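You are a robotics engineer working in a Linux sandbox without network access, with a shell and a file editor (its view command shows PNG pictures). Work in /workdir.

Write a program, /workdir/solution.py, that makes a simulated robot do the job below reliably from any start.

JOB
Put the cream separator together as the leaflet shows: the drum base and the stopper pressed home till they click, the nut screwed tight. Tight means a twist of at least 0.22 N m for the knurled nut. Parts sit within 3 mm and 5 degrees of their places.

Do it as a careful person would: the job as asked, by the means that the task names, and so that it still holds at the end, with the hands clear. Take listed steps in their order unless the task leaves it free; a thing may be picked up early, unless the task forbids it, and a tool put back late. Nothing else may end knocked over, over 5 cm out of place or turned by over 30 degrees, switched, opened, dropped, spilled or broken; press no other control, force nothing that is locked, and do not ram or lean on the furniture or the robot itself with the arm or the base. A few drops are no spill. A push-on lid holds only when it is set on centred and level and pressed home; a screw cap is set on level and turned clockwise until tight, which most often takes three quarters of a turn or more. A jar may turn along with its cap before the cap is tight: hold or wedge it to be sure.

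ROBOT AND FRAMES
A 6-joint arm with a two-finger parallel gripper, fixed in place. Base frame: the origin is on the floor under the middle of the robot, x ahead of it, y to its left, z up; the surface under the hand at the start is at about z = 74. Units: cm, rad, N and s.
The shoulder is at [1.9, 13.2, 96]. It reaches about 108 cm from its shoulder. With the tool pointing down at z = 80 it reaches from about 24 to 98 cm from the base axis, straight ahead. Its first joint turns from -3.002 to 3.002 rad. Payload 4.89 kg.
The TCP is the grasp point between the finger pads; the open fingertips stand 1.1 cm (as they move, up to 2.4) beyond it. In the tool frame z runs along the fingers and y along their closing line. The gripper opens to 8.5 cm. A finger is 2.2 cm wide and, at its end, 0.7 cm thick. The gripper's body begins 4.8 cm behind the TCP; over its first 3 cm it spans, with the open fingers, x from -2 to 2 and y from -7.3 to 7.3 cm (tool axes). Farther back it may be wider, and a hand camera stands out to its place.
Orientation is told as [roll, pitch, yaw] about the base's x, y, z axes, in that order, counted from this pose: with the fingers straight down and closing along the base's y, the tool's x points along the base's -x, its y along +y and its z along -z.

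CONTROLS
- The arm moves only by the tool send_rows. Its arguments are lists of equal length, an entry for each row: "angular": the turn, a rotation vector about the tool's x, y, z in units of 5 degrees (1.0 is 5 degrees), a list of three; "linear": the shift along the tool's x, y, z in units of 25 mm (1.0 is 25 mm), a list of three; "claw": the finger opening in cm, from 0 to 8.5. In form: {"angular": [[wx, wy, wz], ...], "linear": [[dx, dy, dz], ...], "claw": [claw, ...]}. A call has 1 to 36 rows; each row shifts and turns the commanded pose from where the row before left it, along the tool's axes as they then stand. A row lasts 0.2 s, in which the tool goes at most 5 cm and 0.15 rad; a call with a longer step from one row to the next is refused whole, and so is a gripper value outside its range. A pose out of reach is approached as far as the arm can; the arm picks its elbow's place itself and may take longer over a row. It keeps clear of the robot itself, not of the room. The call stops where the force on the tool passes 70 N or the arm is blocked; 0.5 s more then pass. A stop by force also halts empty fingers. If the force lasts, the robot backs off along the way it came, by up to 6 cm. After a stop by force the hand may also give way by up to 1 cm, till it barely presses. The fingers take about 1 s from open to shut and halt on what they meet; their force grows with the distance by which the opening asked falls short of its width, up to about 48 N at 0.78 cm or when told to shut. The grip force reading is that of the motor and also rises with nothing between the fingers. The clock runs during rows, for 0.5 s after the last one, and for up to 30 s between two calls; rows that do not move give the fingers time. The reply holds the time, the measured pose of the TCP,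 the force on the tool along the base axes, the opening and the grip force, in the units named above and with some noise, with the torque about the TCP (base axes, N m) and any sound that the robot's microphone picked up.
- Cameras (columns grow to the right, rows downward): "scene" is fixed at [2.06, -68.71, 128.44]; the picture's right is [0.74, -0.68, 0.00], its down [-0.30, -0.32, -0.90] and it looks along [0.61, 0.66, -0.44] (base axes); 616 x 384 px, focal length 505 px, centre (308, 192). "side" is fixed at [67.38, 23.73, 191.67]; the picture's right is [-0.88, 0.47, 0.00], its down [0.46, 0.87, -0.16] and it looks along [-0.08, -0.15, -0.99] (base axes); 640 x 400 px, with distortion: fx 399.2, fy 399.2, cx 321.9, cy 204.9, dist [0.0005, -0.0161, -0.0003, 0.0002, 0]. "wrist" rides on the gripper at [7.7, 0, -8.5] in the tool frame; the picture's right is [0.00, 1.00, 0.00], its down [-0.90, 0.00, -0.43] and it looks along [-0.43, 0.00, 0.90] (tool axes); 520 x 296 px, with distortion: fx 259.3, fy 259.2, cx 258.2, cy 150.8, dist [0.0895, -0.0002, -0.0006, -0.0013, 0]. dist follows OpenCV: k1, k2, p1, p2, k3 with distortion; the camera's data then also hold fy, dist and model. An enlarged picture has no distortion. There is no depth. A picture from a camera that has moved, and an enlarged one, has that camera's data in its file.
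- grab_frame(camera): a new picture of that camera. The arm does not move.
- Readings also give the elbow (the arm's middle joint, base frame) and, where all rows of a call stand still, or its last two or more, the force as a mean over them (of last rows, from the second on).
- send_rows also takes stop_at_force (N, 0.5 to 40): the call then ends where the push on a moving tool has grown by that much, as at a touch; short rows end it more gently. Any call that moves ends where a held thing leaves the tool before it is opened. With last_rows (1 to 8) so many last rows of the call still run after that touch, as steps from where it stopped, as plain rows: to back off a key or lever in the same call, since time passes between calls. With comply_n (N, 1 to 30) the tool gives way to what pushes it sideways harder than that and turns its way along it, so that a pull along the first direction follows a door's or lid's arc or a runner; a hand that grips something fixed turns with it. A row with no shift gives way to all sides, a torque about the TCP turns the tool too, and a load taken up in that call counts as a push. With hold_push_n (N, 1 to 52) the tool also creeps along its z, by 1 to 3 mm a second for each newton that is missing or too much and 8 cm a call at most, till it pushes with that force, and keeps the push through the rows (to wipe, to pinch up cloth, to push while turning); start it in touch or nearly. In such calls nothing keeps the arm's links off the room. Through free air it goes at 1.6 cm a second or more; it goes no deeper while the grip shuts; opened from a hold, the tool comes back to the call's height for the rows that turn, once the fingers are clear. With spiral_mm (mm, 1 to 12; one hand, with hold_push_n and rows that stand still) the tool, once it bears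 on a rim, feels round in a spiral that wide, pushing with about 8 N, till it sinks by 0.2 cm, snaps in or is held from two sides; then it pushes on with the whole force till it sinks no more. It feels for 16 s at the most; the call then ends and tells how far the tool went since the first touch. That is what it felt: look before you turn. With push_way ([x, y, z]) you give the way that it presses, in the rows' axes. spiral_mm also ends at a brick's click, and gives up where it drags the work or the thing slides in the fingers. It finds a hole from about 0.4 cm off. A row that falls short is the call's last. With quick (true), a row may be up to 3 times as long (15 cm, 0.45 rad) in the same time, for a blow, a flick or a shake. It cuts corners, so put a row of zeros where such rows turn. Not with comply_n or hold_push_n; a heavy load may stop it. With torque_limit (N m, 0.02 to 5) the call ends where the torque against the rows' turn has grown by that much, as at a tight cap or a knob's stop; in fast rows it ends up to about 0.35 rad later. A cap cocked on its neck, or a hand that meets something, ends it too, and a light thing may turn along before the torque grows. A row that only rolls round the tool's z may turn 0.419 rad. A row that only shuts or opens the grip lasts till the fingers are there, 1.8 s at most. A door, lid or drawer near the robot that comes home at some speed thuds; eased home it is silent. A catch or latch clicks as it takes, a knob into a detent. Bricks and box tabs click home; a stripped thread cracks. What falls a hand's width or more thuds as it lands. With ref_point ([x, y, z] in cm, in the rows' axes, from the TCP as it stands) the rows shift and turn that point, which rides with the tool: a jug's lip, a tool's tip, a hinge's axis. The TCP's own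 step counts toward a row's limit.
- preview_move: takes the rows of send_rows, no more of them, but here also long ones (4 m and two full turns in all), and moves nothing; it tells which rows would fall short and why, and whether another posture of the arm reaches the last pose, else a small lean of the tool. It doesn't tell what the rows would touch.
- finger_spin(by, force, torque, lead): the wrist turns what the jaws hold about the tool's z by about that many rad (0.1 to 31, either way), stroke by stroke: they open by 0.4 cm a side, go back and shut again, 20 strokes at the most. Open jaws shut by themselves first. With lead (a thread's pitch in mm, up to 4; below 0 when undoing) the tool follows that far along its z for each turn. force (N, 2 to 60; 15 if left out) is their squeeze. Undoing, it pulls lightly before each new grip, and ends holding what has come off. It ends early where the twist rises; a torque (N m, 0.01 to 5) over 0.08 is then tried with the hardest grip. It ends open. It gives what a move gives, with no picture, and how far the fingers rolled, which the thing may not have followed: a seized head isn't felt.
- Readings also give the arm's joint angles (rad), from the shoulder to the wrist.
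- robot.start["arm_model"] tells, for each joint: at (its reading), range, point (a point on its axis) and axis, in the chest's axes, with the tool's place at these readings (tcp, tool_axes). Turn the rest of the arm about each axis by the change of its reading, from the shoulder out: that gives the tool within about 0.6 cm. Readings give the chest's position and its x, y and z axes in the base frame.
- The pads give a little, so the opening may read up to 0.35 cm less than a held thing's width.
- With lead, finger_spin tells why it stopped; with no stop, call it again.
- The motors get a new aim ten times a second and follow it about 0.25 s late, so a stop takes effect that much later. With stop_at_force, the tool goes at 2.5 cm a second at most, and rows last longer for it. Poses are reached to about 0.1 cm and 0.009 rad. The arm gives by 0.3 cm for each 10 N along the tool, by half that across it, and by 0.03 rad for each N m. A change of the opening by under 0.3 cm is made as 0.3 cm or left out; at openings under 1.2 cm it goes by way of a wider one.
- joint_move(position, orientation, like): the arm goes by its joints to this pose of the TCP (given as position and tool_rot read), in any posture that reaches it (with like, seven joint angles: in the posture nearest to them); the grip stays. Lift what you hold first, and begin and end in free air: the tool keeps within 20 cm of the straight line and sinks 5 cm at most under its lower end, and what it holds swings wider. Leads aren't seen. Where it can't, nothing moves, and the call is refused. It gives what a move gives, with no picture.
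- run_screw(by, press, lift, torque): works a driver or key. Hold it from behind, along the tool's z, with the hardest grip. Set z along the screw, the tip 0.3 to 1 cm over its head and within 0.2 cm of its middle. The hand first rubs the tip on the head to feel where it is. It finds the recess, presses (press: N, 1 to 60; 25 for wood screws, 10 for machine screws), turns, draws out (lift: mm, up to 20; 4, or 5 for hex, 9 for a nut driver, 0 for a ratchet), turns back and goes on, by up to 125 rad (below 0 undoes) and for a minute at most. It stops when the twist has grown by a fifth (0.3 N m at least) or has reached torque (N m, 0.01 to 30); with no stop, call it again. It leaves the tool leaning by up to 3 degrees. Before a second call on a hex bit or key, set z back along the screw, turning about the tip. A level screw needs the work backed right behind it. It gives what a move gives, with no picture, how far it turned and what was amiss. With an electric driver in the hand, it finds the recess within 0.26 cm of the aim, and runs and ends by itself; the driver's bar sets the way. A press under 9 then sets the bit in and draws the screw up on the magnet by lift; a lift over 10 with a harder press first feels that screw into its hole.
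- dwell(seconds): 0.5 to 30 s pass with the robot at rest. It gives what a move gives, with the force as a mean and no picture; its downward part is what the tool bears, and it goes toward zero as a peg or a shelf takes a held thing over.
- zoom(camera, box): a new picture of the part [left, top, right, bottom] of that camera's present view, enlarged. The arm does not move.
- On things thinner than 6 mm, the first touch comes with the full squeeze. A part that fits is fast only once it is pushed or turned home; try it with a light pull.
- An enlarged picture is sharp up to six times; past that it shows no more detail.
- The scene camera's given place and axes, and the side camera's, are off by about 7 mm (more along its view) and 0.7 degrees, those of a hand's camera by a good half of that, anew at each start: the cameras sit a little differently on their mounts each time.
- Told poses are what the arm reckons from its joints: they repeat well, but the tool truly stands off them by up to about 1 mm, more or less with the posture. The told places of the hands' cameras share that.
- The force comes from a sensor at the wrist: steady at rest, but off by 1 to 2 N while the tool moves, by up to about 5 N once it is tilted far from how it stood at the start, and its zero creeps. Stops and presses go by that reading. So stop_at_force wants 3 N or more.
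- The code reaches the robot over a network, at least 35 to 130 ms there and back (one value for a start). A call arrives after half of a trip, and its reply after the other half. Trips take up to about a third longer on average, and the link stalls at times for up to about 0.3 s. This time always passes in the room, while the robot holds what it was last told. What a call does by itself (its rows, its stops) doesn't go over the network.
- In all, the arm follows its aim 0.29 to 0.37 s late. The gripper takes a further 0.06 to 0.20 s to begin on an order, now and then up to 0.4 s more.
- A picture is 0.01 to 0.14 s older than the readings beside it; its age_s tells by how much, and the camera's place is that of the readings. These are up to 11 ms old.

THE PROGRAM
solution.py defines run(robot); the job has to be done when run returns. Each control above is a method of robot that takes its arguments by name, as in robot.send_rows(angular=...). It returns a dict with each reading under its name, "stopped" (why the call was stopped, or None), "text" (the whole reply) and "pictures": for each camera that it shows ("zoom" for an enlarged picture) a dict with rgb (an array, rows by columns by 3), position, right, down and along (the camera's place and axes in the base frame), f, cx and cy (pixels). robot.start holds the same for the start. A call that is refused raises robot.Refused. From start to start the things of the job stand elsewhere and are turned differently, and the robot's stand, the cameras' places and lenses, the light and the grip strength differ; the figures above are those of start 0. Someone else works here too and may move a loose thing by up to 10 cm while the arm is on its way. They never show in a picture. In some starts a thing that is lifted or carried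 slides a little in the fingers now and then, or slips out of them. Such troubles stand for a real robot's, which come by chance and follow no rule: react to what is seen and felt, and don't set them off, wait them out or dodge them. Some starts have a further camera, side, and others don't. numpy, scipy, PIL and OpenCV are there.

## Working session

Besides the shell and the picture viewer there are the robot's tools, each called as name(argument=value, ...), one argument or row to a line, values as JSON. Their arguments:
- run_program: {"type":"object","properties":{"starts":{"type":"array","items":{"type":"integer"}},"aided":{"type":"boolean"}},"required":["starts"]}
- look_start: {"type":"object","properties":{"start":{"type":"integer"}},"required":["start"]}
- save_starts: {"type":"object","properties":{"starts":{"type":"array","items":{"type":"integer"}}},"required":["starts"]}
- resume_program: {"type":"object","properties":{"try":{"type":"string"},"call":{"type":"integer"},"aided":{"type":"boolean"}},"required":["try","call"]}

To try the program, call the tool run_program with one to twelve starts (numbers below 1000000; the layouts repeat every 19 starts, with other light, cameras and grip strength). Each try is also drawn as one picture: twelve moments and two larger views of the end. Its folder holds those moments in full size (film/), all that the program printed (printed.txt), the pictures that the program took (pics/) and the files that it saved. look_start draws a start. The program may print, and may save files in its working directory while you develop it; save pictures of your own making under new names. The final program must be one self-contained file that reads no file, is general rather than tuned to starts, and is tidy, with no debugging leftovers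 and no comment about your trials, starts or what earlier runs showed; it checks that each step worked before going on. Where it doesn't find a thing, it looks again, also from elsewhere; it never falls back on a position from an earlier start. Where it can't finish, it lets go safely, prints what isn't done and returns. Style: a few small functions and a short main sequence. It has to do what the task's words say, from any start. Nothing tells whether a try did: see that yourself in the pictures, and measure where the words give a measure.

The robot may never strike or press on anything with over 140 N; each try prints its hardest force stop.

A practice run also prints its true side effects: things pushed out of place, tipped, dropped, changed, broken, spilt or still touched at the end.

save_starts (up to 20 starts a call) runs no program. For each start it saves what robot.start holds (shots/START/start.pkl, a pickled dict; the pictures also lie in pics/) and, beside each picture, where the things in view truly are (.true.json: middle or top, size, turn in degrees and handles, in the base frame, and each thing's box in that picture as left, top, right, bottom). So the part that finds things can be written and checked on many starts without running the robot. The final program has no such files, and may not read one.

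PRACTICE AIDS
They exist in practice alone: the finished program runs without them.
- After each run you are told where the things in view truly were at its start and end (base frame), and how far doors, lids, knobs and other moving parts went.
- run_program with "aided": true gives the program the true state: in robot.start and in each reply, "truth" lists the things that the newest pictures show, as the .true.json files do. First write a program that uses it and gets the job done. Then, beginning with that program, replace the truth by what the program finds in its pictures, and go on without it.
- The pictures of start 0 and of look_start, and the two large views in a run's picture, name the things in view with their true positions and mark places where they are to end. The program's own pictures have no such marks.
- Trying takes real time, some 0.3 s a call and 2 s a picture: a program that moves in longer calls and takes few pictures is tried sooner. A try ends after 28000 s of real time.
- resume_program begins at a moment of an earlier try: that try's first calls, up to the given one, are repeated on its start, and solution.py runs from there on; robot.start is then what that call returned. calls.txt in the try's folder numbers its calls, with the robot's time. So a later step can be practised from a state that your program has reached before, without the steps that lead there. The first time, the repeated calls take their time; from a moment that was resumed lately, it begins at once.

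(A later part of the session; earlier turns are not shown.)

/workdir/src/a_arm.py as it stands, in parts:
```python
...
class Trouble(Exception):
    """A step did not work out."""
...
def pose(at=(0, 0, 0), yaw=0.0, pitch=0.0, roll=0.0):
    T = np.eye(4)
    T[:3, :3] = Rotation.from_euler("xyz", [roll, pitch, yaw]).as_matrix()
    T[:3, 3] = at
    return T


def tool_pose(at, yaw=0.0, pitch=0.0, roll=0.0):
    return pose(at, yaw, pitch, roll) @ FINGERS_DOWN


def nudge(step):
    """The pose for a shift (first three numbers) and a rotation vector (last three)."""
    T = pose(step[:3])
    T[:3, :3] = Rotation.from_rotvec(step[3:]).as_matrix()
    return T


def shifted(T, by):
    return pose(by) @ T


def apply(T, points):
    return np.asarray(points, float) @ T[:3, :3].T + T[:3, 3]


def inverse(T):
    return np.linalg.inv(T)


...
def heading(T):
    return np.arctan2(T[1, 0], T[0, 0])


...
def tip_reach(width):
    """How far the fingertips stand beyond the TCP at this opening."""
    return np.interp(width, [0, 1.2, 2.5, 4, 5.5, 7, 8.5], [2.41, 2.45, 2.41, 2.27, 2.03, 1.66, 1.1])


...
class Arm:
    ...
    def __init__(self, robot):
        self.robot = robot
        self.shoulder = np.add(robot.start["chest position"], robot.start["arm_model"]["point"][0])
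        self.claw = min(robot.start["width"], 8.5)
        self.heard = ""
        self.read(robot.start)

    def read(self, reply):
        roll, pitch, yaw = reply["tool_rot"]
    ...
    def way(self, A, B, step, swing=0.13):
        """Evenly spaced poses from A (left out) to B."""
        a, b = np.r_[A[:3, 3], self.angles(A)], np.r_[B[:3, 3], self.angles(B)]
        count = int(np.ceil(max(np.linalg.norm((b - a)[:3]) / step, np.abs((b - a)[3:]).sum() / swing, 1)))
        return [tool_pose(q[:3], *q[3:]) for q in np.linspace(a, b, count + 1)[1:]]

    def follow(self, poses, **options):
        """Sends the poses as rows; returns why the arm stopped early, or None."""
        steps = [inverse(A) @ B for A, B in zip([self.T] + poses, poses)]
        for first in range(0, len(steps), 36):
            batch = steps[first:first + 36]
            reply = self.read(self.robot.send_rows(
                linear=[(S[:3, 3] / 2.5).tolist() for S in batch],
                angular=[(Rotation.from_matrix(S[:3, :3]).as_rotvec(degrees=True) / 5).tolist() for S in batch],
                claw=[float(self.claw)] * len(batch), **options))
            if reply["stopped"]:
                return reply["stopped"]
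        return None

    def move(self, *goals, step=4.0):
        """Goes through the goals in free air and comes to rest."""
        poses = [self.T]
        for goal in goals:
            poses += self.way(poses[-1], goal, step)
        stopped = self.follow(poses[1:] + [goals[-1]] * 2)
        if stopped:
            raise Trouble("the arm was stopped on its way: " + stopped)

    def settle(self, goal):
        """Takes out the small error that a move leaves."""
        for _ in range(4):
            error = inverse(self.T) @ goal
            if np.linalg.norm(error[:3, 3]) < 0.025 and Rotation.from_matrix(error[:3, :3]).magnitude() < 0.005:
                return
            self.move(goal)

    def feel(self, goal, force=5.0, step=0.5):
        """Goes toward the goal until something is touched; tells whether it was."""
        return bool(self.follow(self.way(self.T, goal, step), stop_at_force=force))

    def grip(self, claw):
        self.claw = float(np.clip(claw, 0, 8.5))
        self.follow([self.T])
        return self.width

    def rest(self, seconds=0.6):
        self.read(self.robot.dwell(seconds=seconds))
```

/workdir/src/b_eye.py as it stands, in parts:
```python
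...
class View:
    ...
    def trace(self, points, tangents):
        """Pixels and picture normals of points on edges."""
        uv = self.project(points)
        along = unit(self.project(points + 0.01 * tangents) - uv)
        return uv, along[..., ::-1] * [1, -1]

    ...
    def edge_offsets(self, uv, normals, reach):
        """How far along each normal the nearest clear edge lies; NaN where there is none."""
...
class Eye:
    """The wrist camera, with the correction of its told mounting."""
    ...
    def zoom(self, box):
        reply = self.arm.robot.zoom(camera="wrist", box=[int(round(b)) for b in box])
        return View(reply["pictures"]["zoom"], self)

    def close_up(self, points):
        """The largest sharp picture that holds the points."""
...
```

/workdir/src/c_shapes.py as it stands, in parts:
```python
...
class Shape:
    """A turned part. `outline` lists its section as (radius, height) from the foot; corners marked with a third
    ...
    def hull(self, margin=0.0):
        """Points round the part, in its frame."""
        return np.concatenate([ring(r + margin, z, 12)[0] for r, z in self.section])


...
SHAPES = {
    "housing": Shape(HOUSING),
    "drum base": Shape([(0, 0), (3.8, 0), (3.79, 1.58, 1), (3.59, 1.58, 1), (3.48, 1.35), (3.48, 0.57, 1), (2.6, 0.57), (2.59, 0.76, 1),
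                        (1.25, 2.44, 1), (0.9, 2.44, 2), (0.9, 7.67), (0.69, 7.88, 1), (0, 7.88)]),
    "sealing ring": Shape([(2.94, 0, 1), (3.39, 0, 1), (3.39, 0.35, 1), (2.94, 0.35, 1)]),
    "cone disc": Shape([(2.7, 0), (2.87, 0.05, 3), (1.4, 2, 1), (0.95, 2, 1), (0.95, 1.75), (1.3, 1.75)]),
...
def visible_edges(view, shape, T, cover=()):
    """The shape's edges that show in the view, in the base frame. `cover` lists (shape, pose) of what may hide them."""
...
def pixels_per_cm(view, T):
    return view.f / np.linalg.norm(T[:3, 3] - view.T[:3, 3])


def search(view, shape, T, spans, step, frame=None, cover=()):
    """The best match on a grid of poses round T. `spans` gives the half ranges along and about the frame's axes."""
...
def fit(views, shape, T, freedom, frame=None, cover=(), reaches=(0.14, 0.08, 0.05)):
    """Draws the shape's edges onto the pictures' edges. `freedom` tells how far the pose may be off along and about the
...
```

```bash
cd /workdir && cat src/b_eye.py src/c_shapes.py && cat dev/dv.py
```

```text
# ---------------------------------------------------------------- camera

class View:
    """An undistorted picture of the wrist camera."""

    def __init__(self, picture, eye):
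        self.eye, self.rgb, self.f = eye, picture["rgb"], picture["f"]
        self.centre = np.array([picture["cx"], picture["cy"]]) - 0.5
        self.told = camera_pose(picture)
        self.tool, self.width = eye.arm.T, eye.arm.width
        smooth = cv2.GaussianBlur(np.sqrt(self.rgb.astype(np.float32) / 255), (0, 0), 0.8)
        self.gradient = [cv2.Sobel(smooth, cv2.CV_32F, *order) / 8 for order in ((1, 0), (0, 1))]
        self.cache = {}

    @property
    def T(self):
        return self.told @ self.eye.correction

    def project(self, points):
        local = apply(inverse(self.T), points)
        return local[..., :2] / np.maximum(local[..., 2:], 1e-3) * self.f + self.centre

    def inside(self, uv, margin=2):
        return np.all((uv > margin) & (uv < np.array(self.rgb.shape[1::-1]) - 1 - margin), axis=-1)

    def trace(self, points, tangents):
        """Pixels and picture normals of points on edges."""
        uv = self.project(points)
        along = unit(self.project(points + 0.01 * tangents) - uv)
        return uv, along[..., ::-1] * [1, -1]

    def contrast(self, uv, normals):
        """Strength of the edge with the given normal at each pixel (rows of pixels, one normal a row)."""
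        gx, gy = (cv2.remap(g, uv.astype(np.float32), None, cv2.INTER_LINEAR) for g in self.gradient)
        nx, ny = normals[:, None, :1], normals[:, None, 1:]
        return np.maximum(np.linalg.norm(gx * nx + gy * ny, axis=-1) - np.linalg.norm(gy * nx - gx * ny, axis=-1), 0)

    def edge_offsets(self, uv, normals, reach):
        """How far along each normal the nearest clear edge lies; NaN where there is none."""
        t = np.arange(-reach - 0.5, reach + 0.6, 0.5)
        strength = self.contrast(uv[:, None] + t[:, None] * normals[:, None], normals)
        low, mid, high = strength[:, :-2], strength[:, 1:-1], strength[:, 2:]
        peaks = (mid >= low) & (mid > high) & (mid > 0.006)
        rows, best = np.arange(len(uv)), (peaks * np.sqrt(mid) * (1 - 0.6 * (t[1:-1] / t[-1]) ** 2)).argmax(1)
        low, mid, high = low[rows, best], mid[rows, best], high[rows, best]
        offsets = t[best + 1] + 0.25 * (low - high) / np.minimum(low - 2 * mid + high, -1e-9)
        return np.where(peaks[rows, best], offsets, np.nan)

    def edge_maps(self, slack):
        """Thin edges sorted into eight directions, each spread over `slack` pixels."""
        if slack not in self.cache:
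            gx, gy = self.gradient
            xx, yy, xy = (gx * gx).sum(2), (gy * gy).sum(2), (gx * gy).sum(2)
            angle, size = 0.5 * np.arctan2(2 * xy, xx - yy), np.sqrt(np.hypot(xx - yy, 2 * xy))
            v, u = np.indices(size.shape, dtype=np.float32)
            beside = [cv2.remap(size, u + s * np.cos(angle), v + s * np.sin(angle), cv2.INTER_LINEAR) for s in (-1, 1)]
            strength = np.clip(size / 0.02 - 0.2, 0, 1) * (size >= np.maximum(*beside))
            spread = np.ones((2 * slack + 1,) * 2, np.uint8)
            self.cache[slack] = np.stack([cv2.GaussianBlur(cv2.dilate(
                strength * (np.cos(2 * angle - k * np.pi / 4) > 0.75), spread), (0, 0), 0.7 * slack) for k in range(8)])
        return self.cache[slack]

    def behind_fingers(self, points):
        """Which points the gripper hides."""
        eye, local = apply(inverse(self.tool), self.T[:3, 3]), apply(inverse(self.tool), points)
        hidden = np.zeros(len(points), bool)
        for x in np.linspace(-1.3, 1.3, 6):
            part = (x - eye[0]) / np.minimum(local[:, 0] - eye[0], -1e-6)
            at = eye + part[:, None] * (local - eye)
            back, out = tip_reach(self.width) - at[:, 2], np.abs(at[:, 1]) - self.width / 2
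            hidden |= (part < 1) & (back > -0.15) & (out > -0.08) & (out < np.interp(back, [1.2, 1.8, 4, 6], [0.9, 1.7, 2.4, 7]))
        return hidden


def camera_pose(picture):
    T = pose(picture["position"])
    T[:3, :3] = Rotation.from_matrix(np.array([picture["right"], picture["down"], picture["along"]]).T).as_matrix()
    return T


class Eye:
    """The wrist camera, with the correction of its told mounting."""

    def __init__(self, arm):
        self.arm, self.lens = arm, arm.robot.start["pictures"]["wrist"]
        self.size = np.array(self.lens["rgb"].shape[1::-1])
        self.mount = inverse(arm.T) @ camera_pose(self.lens)
        self.correction = np.eye(4)

    def zoom(self, box):
        reply = self.arm.robot.zoom(camera="wrist", box=[int(round(b)) for b in box])
        return View(reply["pictures"]["zoom"], self)

    def close_up(self, points):
        """The largest sharp picture that holds the points."""
        local = apply(inverse(self.arm.T @ self.mount @ self.correction), points)
        uv = local[:, :2] / np.maximum(local[:, 2:], 1) * self.lens["f"] + [self.lens["cx"], self.lens["cy"]]
        low, high = np.clip(uv.min(0), 0, self.size), np.clip(uv.max(0), 0, self.size)
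        span = self.size * np.clip(((high - low) / self.size).max(), 1 / 6, 1)
        corner = np.clip((low + high - span) / 2, 0, self.size - span)
        return self.zoom(np.r_[corner, corner + span])

    def wide(self):
        """The part of the picture that the fingers leave free."""
        return self.zoom(np.r_[0.2, 0, 0.8, 0.6] * np.tile(self.size, 2))

    def aimed(self, target, distance, yaw, slant):
        """The tool pose that puts the target in the middle of the wide picture, seen at a slant from the vertical."""
        sight = self.mount[:3, :3] @ unit(np.array([0, -0.24, 1]))
        T = tool_pose((0, 0, 0), yaw, np.arctan2(-sight[0], sight[2]) - slant)
        return shifted(T, target - apply(T, self.mount[:3, 3] + distance * sight))


# ---------------------------------------------------------------- the parts' shapes

class Shape:
    """A turned part. `outline` lists its section as (radius, height) from the foot; corners marked with a third
    number show as edges: 1 for a circle, 2 for the flank up to the next corner, 3 for both."""

    CELL = 0.02

    def __init__(self, outline, wires=(), tube=None):
        self.section = np.array([corner[:2] for corner in outline], float)
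        marks = [corner[2] if len(corner) > 2 else 0 for corner in outline]
        self.circles = self.section[[m in (1, 3) for m in marks]]
        self.flanks = [self.section[i:i + 2] for i, m in enumerate(marks) if m in (2, 3)]
        self.wires, self.tube = wires, tube
        self.radius, self.height = self.section.max(0)
        solid = np.zeros((int(self.height / self.CELL) + 2, int(self.radius / self.CELL) + 2), np.uint8)
        cv2.fillPoly(solid, [np.round(self.section / self.CELL).astype(np.int32)], 1)
        self.solid = cv2.erode(solid, np.ones((5, 5), np.uint8))

    def hides(self, points, eye):
        """Which points the part itself covers, seen from the eye; all in the part's frame."""
        steps = np.arange(0.12, np.hypot(2 * self.radius, self.height), 0.08)
        rays = points[:, None] + unit(eye - points)[:, None] * steps[:, None]
        cells = np.stack([np.hypot(rays[..., 0], rays[..., 1]), rays[..., 2]], -1) / self.CELL
        return cv2.remap(self.solid, cells.astype(np.float32), None, cv2.INTER_NEAREST).any(1)

    def edges(self, eye):
        """Points and tangents of the edges that show from the eye, in the part's frame."""
        lines = [ring(r, z, int(np.clip(20 * r, 28, 90))) for r, z in self.circles]
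        lines += [segment(*wire) for wire in self.wires]
        for (r0, z0), (r1, z1) in self.flanks:
            cosine = (r0 + (eye[2] - z0) * (r1 - r0) / (z1 - z0)) / max(np.hypot(*eye[:2]), 1e-6)
            for side in (-1, 1) if abs(cosine) < 0.95 else ():
                angle = np.arctan2(eye[1], eye[0]) + side * np.arccos(cosine)
                lines.append(segment(*[(r * np.cos(angle), r * np.sin(angle), z) for r, z in ((r0, z0), (r1, z1))]))
        if self.tube:
            tube, T = self.tube
            points, tangents = tube.edges(apply(inverse(T), eye))
            lines.append((apply(T, points), tangents @ T[:3, :3].T))
        points, tangents = (np.concatenate(column) for column in zip(*lines))
        shown = ~self.hides(points, eye)
        return points[shown], tangents[shown]

    def hull(self, margin=0.0):
        """Points round the part, in its frame."""
        return np.concatenate([ring(r + margin, z, 12)[0] for r, z in self.section])


def ring(radius, z, count):
    angle = np.linspace(0, 2 * np.pi, count, endpoint=False)
    return (np.c_[radius * np.cos(angle), radius * np.sin(angle), np.full(count, z)],
            np.c_[-np.sin(angle), np.cos(angle), np.zeros(count)])


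def segment(a, b, spacing=0.15):
    a, b = np.array(a, float), np.array(b, float)
    count = int(np.clip(np.linalg.norm(b - a) / spacing, 3, 40))
    return np.linspace(a, b, count + 2)[1:-1], np.tile(unit(b - a), (count, 1))


def spout(shoulder, bore, length, outlet):
    pipe = Shape([(0, 0), (bore, 0, 2), (bore, length, 1), (0, length)])
    return Shape([(5.1, 0), (5.39, 0, 3), (5.39, shoulder, 1), (4.99, shoulder), (4.99, shoulder + 0.6, 1),
                  (4.78, shoulder + 0.79, 1), (4.47, shoulder + 0.79, 1), (4.47, shoulder - 0.2), (4.26, shoulder - 0.4, 1),
                  (4.26, shoulder - 0.6), (5.1, shoulder - 0.6)], tube=(pipe, pose((5.4, 0, outlet), 0, np.radians(96))))


LUGS = [wire for s in (-1, 1) for wire in (((-1.2, 7 * s, 0.35), (-1.2, 8.8 * s, 0.35)), ((1.2, 7 * s, 0.35), (1.2, 8.8 * s, 0.35)),
                                           ((-1.2, 8.8 * s, 0.35), (1.2, 8.8 * s, 0.35)))]
HOUSING = [(0, 0), (6.8, 0), (6.75, 1.5), (5.65, 7.3), (5.4, 7.7), (4.99, 7.7), (4.99, 8.36, 1), (4.78, 8.55, 1), (4.47, 8.55, 1),
           (4.47, 7.7), (0.8, 7.7), (0.8, 8.25, 1), (0.5, 8.25), (0.5, 9.88), (0.34, 10.05, 1), (0, 10.05)]
SHAPES = {
    "housing": Shape(HOUSING),
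    "drum base": Shape([(0, 0), (3.8, 0), (3.79, 1.58, 1), (3.59, 1.58, 1), (3.48, 1.35), (3.48, 0.57, 1), (2.6, 0.57), (2.59, 0.76, 1),
                        (1.25, 2.44, 1), (0.9, 2.44, 2), (0.9, 7.67), (0.69, 7.88, 1), (0, 7.88)]),
    "sealing ring": Shape([(2.94, 0, 1), (3.39, 0, 1), (3.39, 0.35, 1), (2.94, 0.35, 1)]),
    "cone disc": Shape([(2.7, 0), (2.87, 0.05, 3), (1.4, 2, 1), (0.95, 2, 1), (0.95, 1.75), (1.3, 1.75)]),
    "top disc": Shape([(2.7, 0), (2.87, 0.05, 3), (1.4, 1.92, 3), (1.4, 2.79, 1), (0.95, 2.79, 1), (0.95, 1.75), (1.3, 1.75)]),
    "hood": Shape([(3.1, 0), (3.4, 0, 2), (3.39, 2.79, 3), (1.8, 4.9, 3), (1.8, 6, 1), (0.95, 6, 1), (0.95, 4.8), (3.1, 2.5)]),
    "nut": Shape([(0.91, 0), (1.68, 0, 3), (1.68, 1.24, 1), (0.91, 1.24, 1)]),
    "skim milk spout": spout(4.97, 0.95, 6.0, 3.43),
    "cream spout": spout(3.39, 0.9, 4.5, 1.78),
    "float chamber": Shape([(0, 0), (5.39, 0, 3), (5.38, 3.79, 1), (5.15, 3.79), (5.05, 3.68, 1), (5.05, 1.32), (2.9, 1.32), (2.9, 1.88, 1),
                            (2.7, 1.88), (2.5, 1.33, 1), (0.48, 1.31, 1), (0, 1.31)]),
    "float": Shape([(0, 0), (2.4, 0.12, 3), (2.39, 1.42, 1), (2.24, 1.57, 1), (0, 1.57)]),
    "milk bowl": Shape([(0, 0), (5, 0), (5.4, 1), (7.97, 3.9), (7.97, 6.99, 1), (7.61, 6.98, 1), (7.61, 4, 1), (5.18, 1.2, 1), (1.09, 1.2),
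                        (1.09, 2.81, 1), (0.75, 2.82, 1), (0.62, 2.6), (0.62, 0.5), (0, 0.5)]),
    "stopper": Shape([(0, 0), (0.4, 0, 1), (0.58, 0.22, 2), (0.58, 6.2), (0.93, 6.2, 1), (1.22, 6.5, 2), (1.22, 8.1), (1.05, 8.27, 1), (0, 8.27)]),
}
LUGGED_HOUSING = Shape([corner[:2] for corner in HOUSING], wires=LUGS)


# ---------------------------------------------------------------- fitting a shape to pictures

def visible_edges(view, shape, T, cover=()):
    """The shape's edges that show in the view, in the base frame. `cover` lists (shape, pose) of what may hide them."""
    eye = view.T[:3, 3]
    points, tangents = shape.edges(apply(inverse(T), eye))
    points, tangents = apply(T, points), tangents @ T[:3, :3].T
    shown = view.inside(view.project(points)) & ~view.behind_fingers(points)
    for other, place in cover:
        shown &= ~other.hides(apply(inverse(place), points), apply(inverse(place), eye))
    return points[shown], tangents[shown]


def pixels_per_cm(view, T):
    return view.f / np.linalg.norm(T[:3, 3] - view.T[:3, 3])


def search(view, shape, T, spans, step, frame=None, cover=()):
    """The best match on a grid of poses round T. `spans` gives the half ranges along and about the frame's axes."""
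    frame = T if frame is None else frame
    points, tangents = visible_edges(view, shape, T, cover)
    if len(points) < 20:
        return T
    every = len(points) // 160 + 1
    local, slopes = apply(inverse(frame), points[::every]), tangents[::every] @ frame[:3, :3]
    steps = [step] * 3 + [step / np.percentile(np.linalg.norm(np.cross(local, axis), axis=1), 80) for axis in np.eye(3)]
    axes = [np.linspace(-span, span, 2 * int(np.ceil(span / s)) + 1) for span, s in zip(spans, steps)]
    shifts, turns = (np.stack(np.meshgrid(*part), -1).reshape(-1, 3) for part in (axes[:3], axes[3:]))
    maps = view.edge_maps(max(1, int(round(0.5 * step * pixels_per_cm(view, T)))))
    best, best_step = -1, None
    for turn in turns:
        turned = frame @ nudge(np.r_[0, 0, 0, turn])
        moved = apply(turned, local)
        normals = view.trace(moved, slopes @ turned[:3, :3].T)[1]
        bins = np.round(np.arctan2(normals[:, 1], normals[:, 0]) * 8 / np.pi).astype(int) % 8
        uv = np.round(view.project(moved + (shifts @ frame[:3, :3].T)[:, None])).astype(int)
        scores = maps[bins, uv[..., 1].clip(0, maps.shape[1] - 1), uv[..., 0].clip(0, maps.shape[2] - 1)].mean(1)
        if scores.max() > best:
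            best, best_step = scores.max(), np.r_[shifts[scores.argmax()], turn]
    return frame @ nudge(best_step) @ inverse(frame) @ T


def fit(views, shape, T, freedom, frame=None, cover=(), reaches=(0.14, 0.08, 0.05)):
    """Draws the shape's edges onto the pictures' edges. `freedom` tells how far the pose may be off along and about the
    frame's axes. Returns the pose and the share of the edges that was found."""
    frame = T if frame is None else frame
    prior, total, share = np.diag(1 / np.maximum(freedom, 1e-6) ** 2), np.zeros(6), 0.0
    for reach in reaches:
        slopes, gaps, slack = [], [], []
        for view in views:
            points, tangents = visible_edges(view, shape, T, cover)
            if len(points) < 10:
                continue
            scale = pixels_per_cm(view, T)
            uv, normals = view.trace(points, tangents)
            pull = np.stack([((view.project(points + 0.01 * axis) - uv) * normals).sum(1) for axis in frame[:3, :3].T], 1) / 0.01
            slopes.append(np.c_[pull, np.cross(apply(inverse(frame), points), pull)])
            gaps.append(view.edge_offsets(uv, normals, max(2, round(reach * scale))))
            slack.append(np.full(len(points), max(0.7, 0.02 * scale)))
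        if not gaps:
            return T, 0.0
        slopes, gaps, slack = map(np.concatenate, (slopes, gaps, slack))
        found, step = np.isfinite(gaps), np.zeros(6)
        slopes, gaps, slack = slopes[found], gaps[found], slack[found]
        for width in (3, 2, 1, 1, 0.7, 0.7):
            weights = 0.2 / slack ** 2 / (1 + ((gaps - slopes @ step) / (width * slack)) ** 2) ** 2
            step = np.linalg.solve(slopes.T * weights @ slopes + prior, slopes.T * weights @ gaps - prior @ total)
        T, total = frame @ nudge(step) @ inverse(frame) @ T, total + step
        share = np.sum(np.abs(gaps - slopes @ step) < slack) / len(found)
    return T, share
"""offline helpers"""
import pickle, sys, glob, time
from types import SimpleNamespace as NS
from PIL import Image
for f in sorted(glob.glob('/workdir/src/[a-y]_*.py')): exec(compile(open(f).read(), f, 'exec'))
def mkview(pic, T, width, corr=None):
    eye = NS(arm=NS(T=T, width=width), correction=np.eye(4) if corr is None else corr)
    return View(pic, eye)
def draw(view, items, scale=2, gamma=0.8):
    im = cv2.resize((255*(view.rgb/255.)**gamma).astype('uint8'), None, fx=scale, fy=scale, interpolation=cv2.INTER_CUBIC)
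    for it in items:
        shape, T = it[:2]
        p, t = visible_edges(view, shape, T, it[2] if len(it) > 2 else ())
        if not len(p): continue
        uv, n = view.trace(p, t); off = view.edge_offsets(uv, n, 3); tol=max(.7,.02*pixels_per_cm(view,T))
        for q, o in zip(uv, off): cv2.circle(im, tuple(np.round((q+.5)*scale-.5).astype(int).tolist()), 1, (0,255,0) if abs(o) < tol else (255,0,255), -1)
    return im
def sheet(ims, out='/workdir/pics/a.png', cols=3):
    h=max(i.shape[0] for i in ims); w=max(i.shape[1] for i in ims); M=np.zeros((h*((len(ims)+cols-1)//cols), w*cols, 3),'uint8')
    for k,i in enumerate(ims): M[k//cols*h:k//cols*h+i.shape[0], k%cols*w:k%cols*w+i.shape[1]]=i
    Image.fromarray(M).save(out)
def ps(T): return np.r_[T[:3,3], np.degrees(T[:2,2]), np.degrees(heading(T))].round(2).tolist()
import json
TN={'drum hood':'hood','yellow float':'float'}
def true_pose(t):
    n=TN.get(t['name'],t['name']); yaw=np.radians(t['yaw']); c=np.array(t['centre'],float); c[2]=t['foot_top_z'][0]
    off={'skim milk spout':3.0,'cream spout':2.25}.get(n,0); c[:2]-=off*np.array([np.cos(yaw),np.sin(yaw)])
    return n,pose(c,yaw)
def start_view(s):
    d=pickle.load(open(f'/workdir/shots/{s}/start.pkl','rb')); p=dict(d['pictures']['wrist'])
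    K=np.array([[p['f'],0,p['cx']],[0,p['fy'],p['cy']],[0,0,1]]); p['rgb']=cv2.undistort(p['rgb'],K,p['dist'])
    return mkview(p,tool_pose(d['position'],*d['tool_rot'][::-1]),8.5),[true_pose(t) for t in json.load(open(f'/workdir/shots/{s}/pics/000_wrist.true.json'))['things']]
```

View /workdir/start0/pics/000_scene.png

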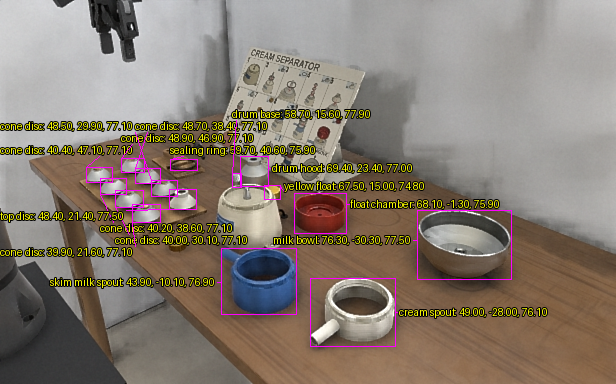

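```bash
cd /workdir && ls dev pics runs runs/007_start17 | head -120 && cat shots/0/pics/000_side.true.json | head -60 && cat dev/e7.py 2>/dev/null | head -60
```

```text
dev:
dv.py
e1.py
e2.py
e3.py
e4.py
e5.py
e6.py
e7.py
m1.pkl
m1.py
m2.pkl
m2.py
m3.pkl
m3.py
m4.pkl
m4.py
m5.py
m6.py
meas.py
t1.py
t2.py
u.py
x0.py

pics:
a.png
b.png
m_scene0.png
m_scene1.png
m_side0.png
m_side1.png
m_wrist0.png
m_wrist1.png

runs:
002_start8
003_start0
004_start0
005_start0
006_start0
007_start17
008_start0
009_start0

runs/007_start17:
calls.txt
film
film.png
log.pkl
pics
printed.txt
solution.py
{"time_s": 0.0, "things": [{"name": "sealing ring", "centre": [59.7, 40.6, 75.9], "size": [6.8, 6.8, 0.4], "yaw": -94.0, "tilt": 0, "foot_top_z": [75.7, 76.0], "box": [363, 303, 388, 328]}, {"name": "cone disc", "centre": [40.4, 47.1, 77.1], "size": [5.8, 5.5, 2.0], "yaw": -91.0, "tilt": 0, "foot_top_z": [76.1, 78.1], "box": [436, 292, 457, 313]}, {"name": "cone disc", "centre": [40.2, 38.6, 77.1], "size": [5.8, 5.5, 2.0], "yaw": -91.0, "tilt": 0, "foot_top_z": [76.1, 78.1], "box": [421, 265, 441, 285]}, {"name": "cone disc", "centre": [40.0, 30.1, 77.1], "size": [5.8, 5.5, 2.0], "yaw": -91.0, "tilt": 0, "foot_top_z": [76.1, 78.1], "box": [407, 238, 426, 258]}, {"name": "cone disc", "centre": [39.9, 21.6, 77.1], "size": [5.8, 5.5, 2.0], "yaw": -91.0, "tilt": 0, "foot_top_z": [76.1, 78.1], "box": [393, 212, 412, 232]}, {"name": "cone disc", "centre": [48.9, 46.9, 77.1], "size": [5.8, 5.5, 2.0], "yaw": -91.0, "tilt": 0, "foot_top_z": [76.1, 78.1], "box": [409, 306, 431, 327]}, {"name": "cone disc", "centre": [48.7, 38.4, 77.1], "size": [5.8, 5.5, 2.0], "yaw": -91.0, "tilt": 0, "foot_top_z": [76.1, 78.1], "box": [395, 278, 415, 299]}, {"name": "cone disc", "centre": [48.5, 29.9, 77.1], "size":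 [5.8, 5.5, 2.0], "yaw": -91.0, "tilt": 0, "foot_top_z": [76.1, 78.1], "box": [381, 252, 401, 272]}, {"name": "top disc", "centre": [48.4, 21.4, 77.5], "size": [5.8, 5.5, 2.8], "yaw": -91.0, "tilt": 0, "foot_top_z": [76.1, 78.9], "box": [367, 225, 387, 245]}, {"name": "drum hood", "centre": [69.4, 23.4, 77.0], "size": [6.8, 6.8, 6.0], "yaw": -169.0, "tilt": 0, "foot_top_z": [74.0, 80.0], "box": [303, 265, 327, 289]}, {"name": "skim milk spout", "centre": [43.9, -10.1, 76.9], "size": [16.8, 10.8, 5.8], "yaw": 91.0, "tilt": 0, "foot_top_z": [74.0, 79.8], "box": [315, 107, 354, 160]}, {"name": "cream spout", "centre": [49.0, -28.0, 76.1], "size": [15.3, 10.8, 4.2], "yaw": 180.0, "tilt": 0, "foot_top_z": [74.0, 78.2], "box": [271, 79, 319, 117]}, {"name": "float chamber", "centre": [68.1, -1.3, 75.9], "size": [10.8, 10.8, 3.8], "yaw": -83.0, "tilt": 0, "foot_top_z": [74.0, 77.8], "box": [260, 180, 298, 218]}, {"name": "yellow float", "centre": [67.5, 15.0, 74.8], "size": [4.8, 4.8, 1.6], "yaw": 91.0, "tilt": 0, "foot_top_z": [74.0, 75.6], "box": [299, 239, 316, 255]}, {"name": "milk bowl", "centre": [76.3, -30.3, 77.5], "size": [16.0, 16.0, 7.0], "yaw": -106.0, "tilt": 0, "foot_top_z": [74.0, 81.0], "box": [180, 96, 237, 152]}, {"name": "drum base", "centre": [58.7, 15.6, 77.9], "size": [7.6, 7.6, 7.9], "yaw": 100.0, "tilt": 0, "foot_top_z": [74.0, 81.9], "box": [322, 222, 348, 248]}]}def run(robot):
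    arm = Arm(robot)
    arm.move(tool_pose([52,-14,100], 0.5))
    def go(lin, ang, n):
        out=[]
        for k in range(n):
            r=robot.send_rows(linear=[lin,[0,0,0]], angular=[ang,[0,0,0]], claw=[8.5]*2); out.append(np.r_[r["position"], np.array(r["tool_rot"])*10])
        print(np.array(out).T.round(2).tolist())
    go([0.008,0,0],[0,0,0],14)
    go([0,0,0.008],[0,0,0],10)
    go([0,0,0],[0,0.02,0],10)
```

View /workdir/pics/m_side0.png

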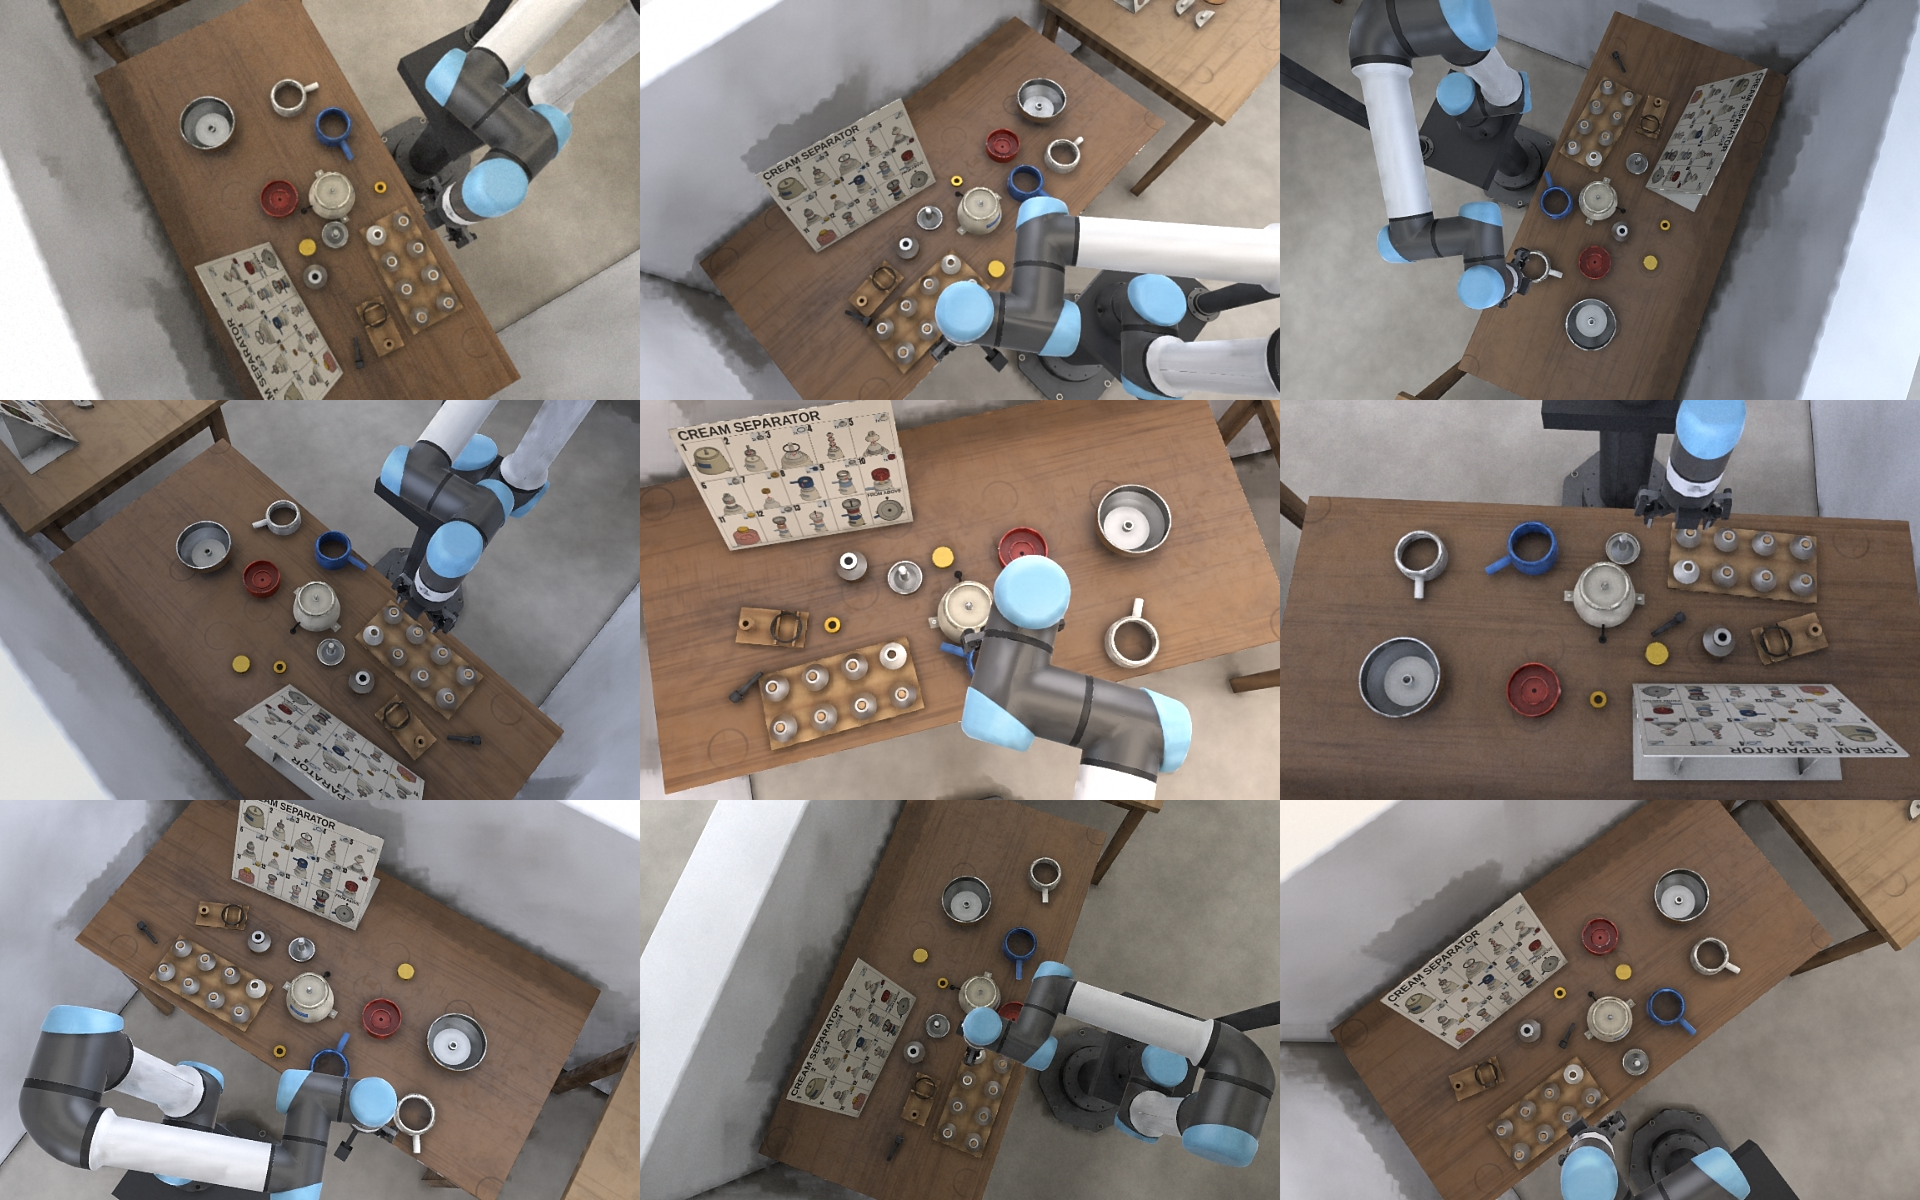

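View /workdir/pics/m_scene0.png

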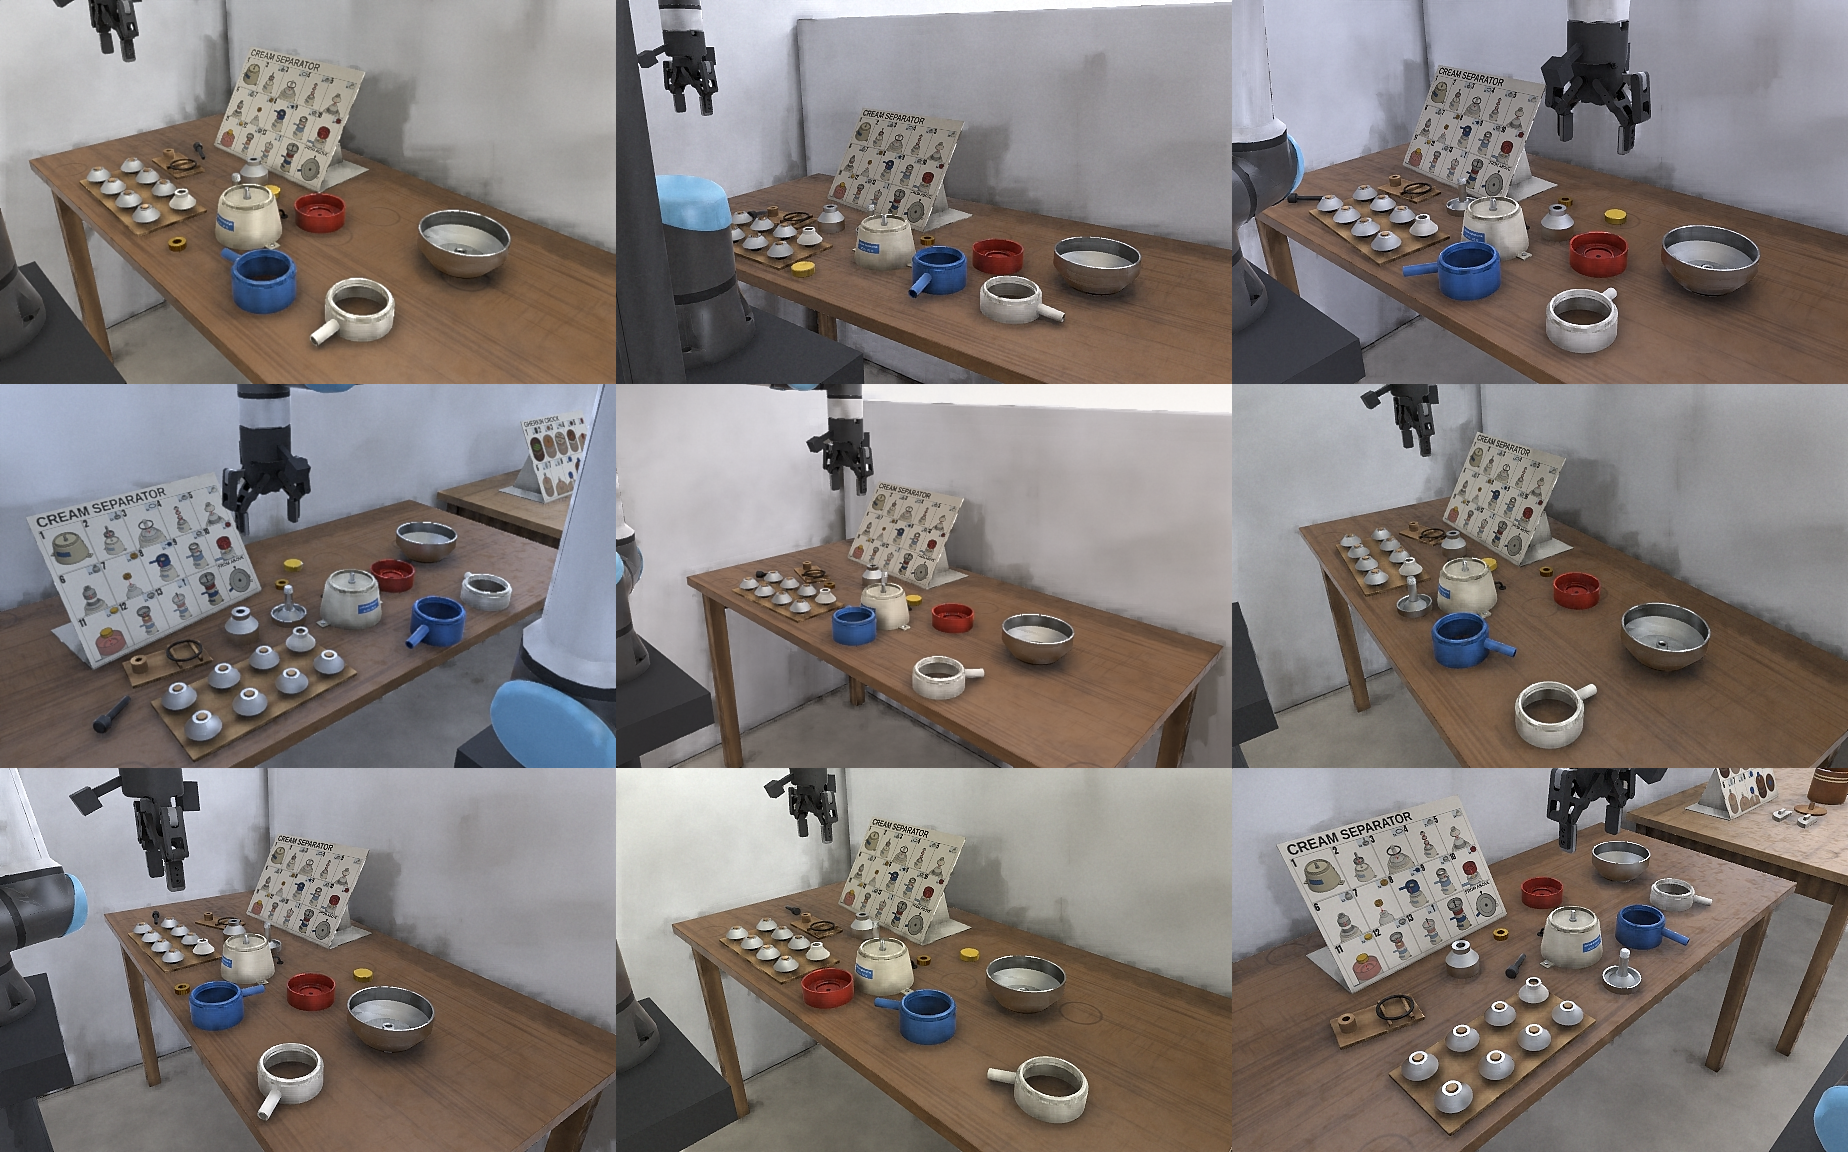

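```bash
cd /workdir && python3 - <<'E'
import re
s=open('src/a_arm.py').read()
s=s.replace('''def shifted(T, by):''','''def twist(T):
    return np.r_[T[:3, 3], Rotation.from_matrix(T[:3, :3]).as_rotvec()]


def shifted(T, by):''')
s=s.replace('''        self.heard = ""
        self.read(robot.start)
''','''        self.heard = ""
        self.read(robot.start)
        self.aim = self.T
''')
a=s.index('    def follow(self, poses')
s=s[:a]+'''    def follow(self, poses, **options):
        """Sends the poses as rows; returns why the arm stopped early, or None."""
        steps = [twist(inverse(A) @ B) for A, B in zip([self.aim] + poses, poses)]
        for first in range(0, len(steps), 36):
            batch = np.array(steps[first:first + 36])
            reply = self.read(self.robot.send_rows(
                linear=(batch[:, :3] / 2.5).tolist(), angular=(np.degrees(batch[:, 3:]) / 5).tolist(),
                claw=[float(self.claw)] * len(batch), **options))
            if reply["stopped"]:
                self.aim = self.T
                return reply["stopped"]
        self.aim = self.T if "hold_push_n" in options else poses[-1]
        return None

    def move(self, *goals, step=4.0):
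        """Goes through the goals in free air and comes to rest. Tells whether it ended right at the last one."""
        poses = [self.aim]
        for goal in goals:
            poses += self.way(poses[-1], goal, step)
        stopped = self.follow(poses[1:] + [goals[-1]] * 2)
        if stopped:
            raise Trouble("the arm was stopped on its way: " + stopped)
        error = twist(inverse(self.aim) @ self.T)
        close = np.linalg.norm(error[:3]) < 0.09 and np.linalg.norm(error[3:]) < 0.008
        self.aim = self.aim @ nudge(error * (0.3 if close else 1))
        return close

    def settle(self, *goals, step=4.0):
        """A move that takes out its remaining error."""
        self.move(*goals, step=step) or self.move(goals[-1]) or self.move(goals[-1])

    def feel(self, goal, force=5.0, step=0.5):
        """Goes toward the goal until something is touched; tells whether it was."""
        return bool(self.follow(self.way(self.aim, goal, step) + [goal] * 2, stop_at_force=force))

    def grip(self, claw):
        self.claw = float(np.clip(claw, 0, 8.5))
        self.follow([self.aim])
        return self.width

    def rest(self, seconds=0.6):
        self.read(self.robot.dwell(seconds=seconds))
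'''
open('src/a_arm.py','w').write(s)
s=open('src/c_shapes.py').read()
s=s.replace('''Shape([(0, 0), (0.4, 0, 1), (0.58, 0.22, 2), (0.58, 6.2), (0.93, 6.2, 1), (1.22, 6.5, 2), (1.22, 8.1), (1.05, 8.27, 1), (0, 8.27)])''',
'''Shape([(0, 0), (0.35, 0, 1), (0.55, 0.2, 2), (0.55, 6.2), (0.85, 6.2, 1), (1.15, 6.5, 2), (1.15, 8), (0.95, 8.2, 1), (0, 8.2)])''')
s=s.replace('1.2, 7 * s','1.15, 7 * s').replace('1.2, 8.8 * s','1.15, 8.75 * s')
open('src/c_shapes.py','w').write(s)
E
cat > dev/hook.py <<'E'


# ---- dev hooks
import pickle, time
from PIL import Image
_N = [0]
def ps(T): return np.r_[T[:3,3], np.degrees(T[:2,2]), np.degrees(heading(T))].round(2).tolist()
def snap(tag, view, items=(), scale=1):
    im = cv2.resize((255*(view.rgb/255.)**0.8).astype('uint8'), None, fx=scale, fy=scale, interpolation=cv2.INTER_CUBIC)
    for it in items:
        p, t = visible_edges(view, it[0], it[1], it[2] if len(it) > 2 else ())
        if not len(p): continue
        uv, n = view.trace(p, t); off = view.edge_offsets(uv, n, 3); tol=max(.7,.02*pixels_per_cm(view,it[1]))
        for q, o in zip(uv, off): cv2.circle(im, tuple(np.round((q+.5)*scale-.5).astype(int).tolist()), 1, (0,255,0) if abs(o) < tol else (255,0,255), -1)
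    _N[0] += 1
    cv2.putText(im, '%d %s' % (_N[0], tag), (4, 16), 0, 0.5, (255, 255, 0), 1)
    Image.fromarray(im).save('d%03d.jpg' % _N[0], quality=88)
def say(arm, tag):
    r = arm.reply
    print(tag, 'at', r['position'], 'F', r['force'], 'M', r['wrist_torque'], 'w', r['width'], 'g', r['grip_force'], 'stop', r['stopped'], '|', [l for l in r['text'].split('\n') if not l.split(':')[0] in ('t','position','tool_rot','force','wrist_torque','width','grip_force','joint angles','elbow','chest position','chest axes','mean force')])
E
cat > dev/e8.py <<'E'


Grip = lambda offset, height, bite, width, opening, claw=0: SimpleNamespace(**locals())
GRIPS = {
    "drum base": Grip(0, 6.9, 1.0, 1.8, 4.5),
    "sealing ring": Grip(0, 0.17, 0.3, 6.7, 7.9, 6.55),
    "cone disc": Grip(0, 0.03, 0.4, 5.5, 6.9),
    "top disc": Grip(0, 0.03, 0.4, 5.5, 6.9),
    "hood": Grip(0, 5.5, 0.45, 3.6, 5.5),
    "nut": Grip(0, 0.7, 0.45, 3.36, 5.3),
    "skim milk spout": Grip(4.73, 5.4, 0.3, 0.52, 1.8),
    "cream spout": Grip(4.73, 3.82, 0.3, 0.52, 1.8),
    "float chamber": Grip(5.22, 3.1, 0.8, 0.34, 1.8),
    "float": Grip(0, 1.1, 0.35, 4.8, 6.5),
    "milk bowl": Grip(7.79, 6, 1.0, 0.36, 2),
}
def grasp(name, azimuth, tilt=0):
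    g = GRIPS[name]
    return pose(yaw=azimuth) @ tool_pose((0, g.offset, g.height), 0, tilt) @ pose((0, 0, g.bite - tip_reach(g.width)))
LEVEL = np.array([.5,.5,.1,.01,.01,0.])
def look(eye, name, T, freedom=LEVEL, spans=(.5,.5,0,0,0,0), cover=(), frame=None, tag=''):
    sh = SHAPES[name]; v = eye.close_up(apply(T, sh.hull(0.8)))
    T1 = search(v, sh, T, spans, 0.12, frame, cover)
    T1, share = fit([v], sh, T1, freedom, frame, cover)
    snap(tag+name, v, [(sh, T1, cover)])
    print(tag, name, ps(T1), 'share', round(share,2), 'moved', twist(inverse(T)@T1).round(3).tolist())
    return T1
def up(T, z): return shifted(T, (0,0,z-T[2,3]))
def pick(arm, eye, name, T, azimuth, high=97):
    g = GRIPS[name]; G = T @ grasp(name, azimuth); arm.claw = g.opening
    arm.move(up(arm.aim, max(high, arm.aim[2,3])), up(G, high), shifted(G, (0,0,6)))
    T = look(eye, name, T, tag='pick '); T = pose(T[:3,3], heading(T)); G = T @ grasp(name, azimuth)
    arm.settle(shifted(G, (0,0,3)))
    print('touched', arm.feel(G, 6)); arm.grip(g.claw); say(arm, 'grip')
    held = inverse(arm.T) @ T
    arm.move(shifted(arm.aim, (0,0,4)), step=1); say(arm, 'lift')
    return inhand(arm, eye, name, held)
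def inhand(arm, eye, name, held):
    T = look(eye, name, arm.T @ held, np.array([.3,.3,.3,.1,.1,.1 if 'spout' in name else 0]), (.24,.24,.24,0,0,0), tag='held ')
    return inverse(arm.T) @ T
def shot(arm, eye, tag):
    v = eye.zoom([0,0,520,296]); snap(tag, v)
def side(robot, tag, box=(200,120,300,250)):
    _N[0] += 1; Image.fromarray(robot.zoom(camera='scene', box=list(box))['pictures']['zoom']['rgb']).save('d%03d.jpg' % _N[0])
CORR = nudge(np.array([-0.227,0.436,-0.428,0.0038,-0.0019,-0.0025]))
E
cat > dev/e8a.py <<'E'

def run(robot):
    arm = Arm(robot); eye = Eye(arm); eye.correction = CORR
    H = pose((54.0,5.02,74.05))
    arm.move(tool_pose((54,5,92), 0)); H = look(eye, 'housing', H); H = pose(H[:3,3])
    held = pick(arm, eye, 'drum base', pose((58.75,15.59,74.05)), 0.0)
    arm.move(up(arm.aim, 97))
    goal = H @ pose((0,0,8.25)) @ inverse(held)
    arm.settle(up(goal, 97), shifted(goal, (0,0,2.5)))
    held = inhand(arm, eye, 'drum base', held); goal = H @ pose((0,0,8.25)) @ inverse(held)
    arm.settle(shifted(goal, (0,0,2.2)))
    print(arm.feel(shifted(goal, (0,0,-1)), 6), (arm.T@held)[2,3]-H[2,3]); say(arm, 'feel'); side(robot, '')
    for f in (15, 30, 45):
        arm.follow([arm.aim]*10, hold_push_n=f); print((arm.T@held)[2,3]-H[2,3]); say(arm, 'push')
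        if 'click' in arm.reply['text']: break
    arm.grip(4.5); say(arm, 'open')
    arm.move(shifted(arm.aim, (0,0,7))); say(arm, 'up'); side(robot, '')
    B = look(eye, 'drum base', H @ pose((0,0,8.25)), np.array([.3,.3,.5,.05,.05,0]), (0,0,.6,0,0,0), tag='seat ')
    held = pick(arm, eye, 'sealing ring', pose((59.66,40.62,75.72)), np.radians(-4))
    goal = B @ pose((0,0,1.85)) @ inverse(held)
    arm.move(up(arm.aim, 97)); arm.settle(up(goal, 97), shifted(goal, (0,0,7)))
    held = inhand(arm, eye, 'sealing ring', held); goal = B @ pose((0,0,1.85)) @ inverse(held)
    arm.settle(shifted(goal, (0,0,1)), step=1.5)
    print(arm.feel(goal, 4)); say(arm, 'feel'); shot(arm, eye, 'ring'); arm.grip(7.6); shot(arm, eye, 'ring')
    arm.move(shifted(arm.aim, (0,0,7)))
    look(eye, 'sealing ring', B @ pose((0,0,.57)), np.array([.3,.3,.5,.1,.1,0]), (0,0,.6,0,0,0), cover=[(SHAPES['drum base'], B)], tag='seat ')
    print(ps(B))
E
cat src/a_arm.py src/b_eye.py src/c_shapes.py dev/hook.py dev/e8.py dev/e8a.py > solution.py
```

```text
(no output)
```

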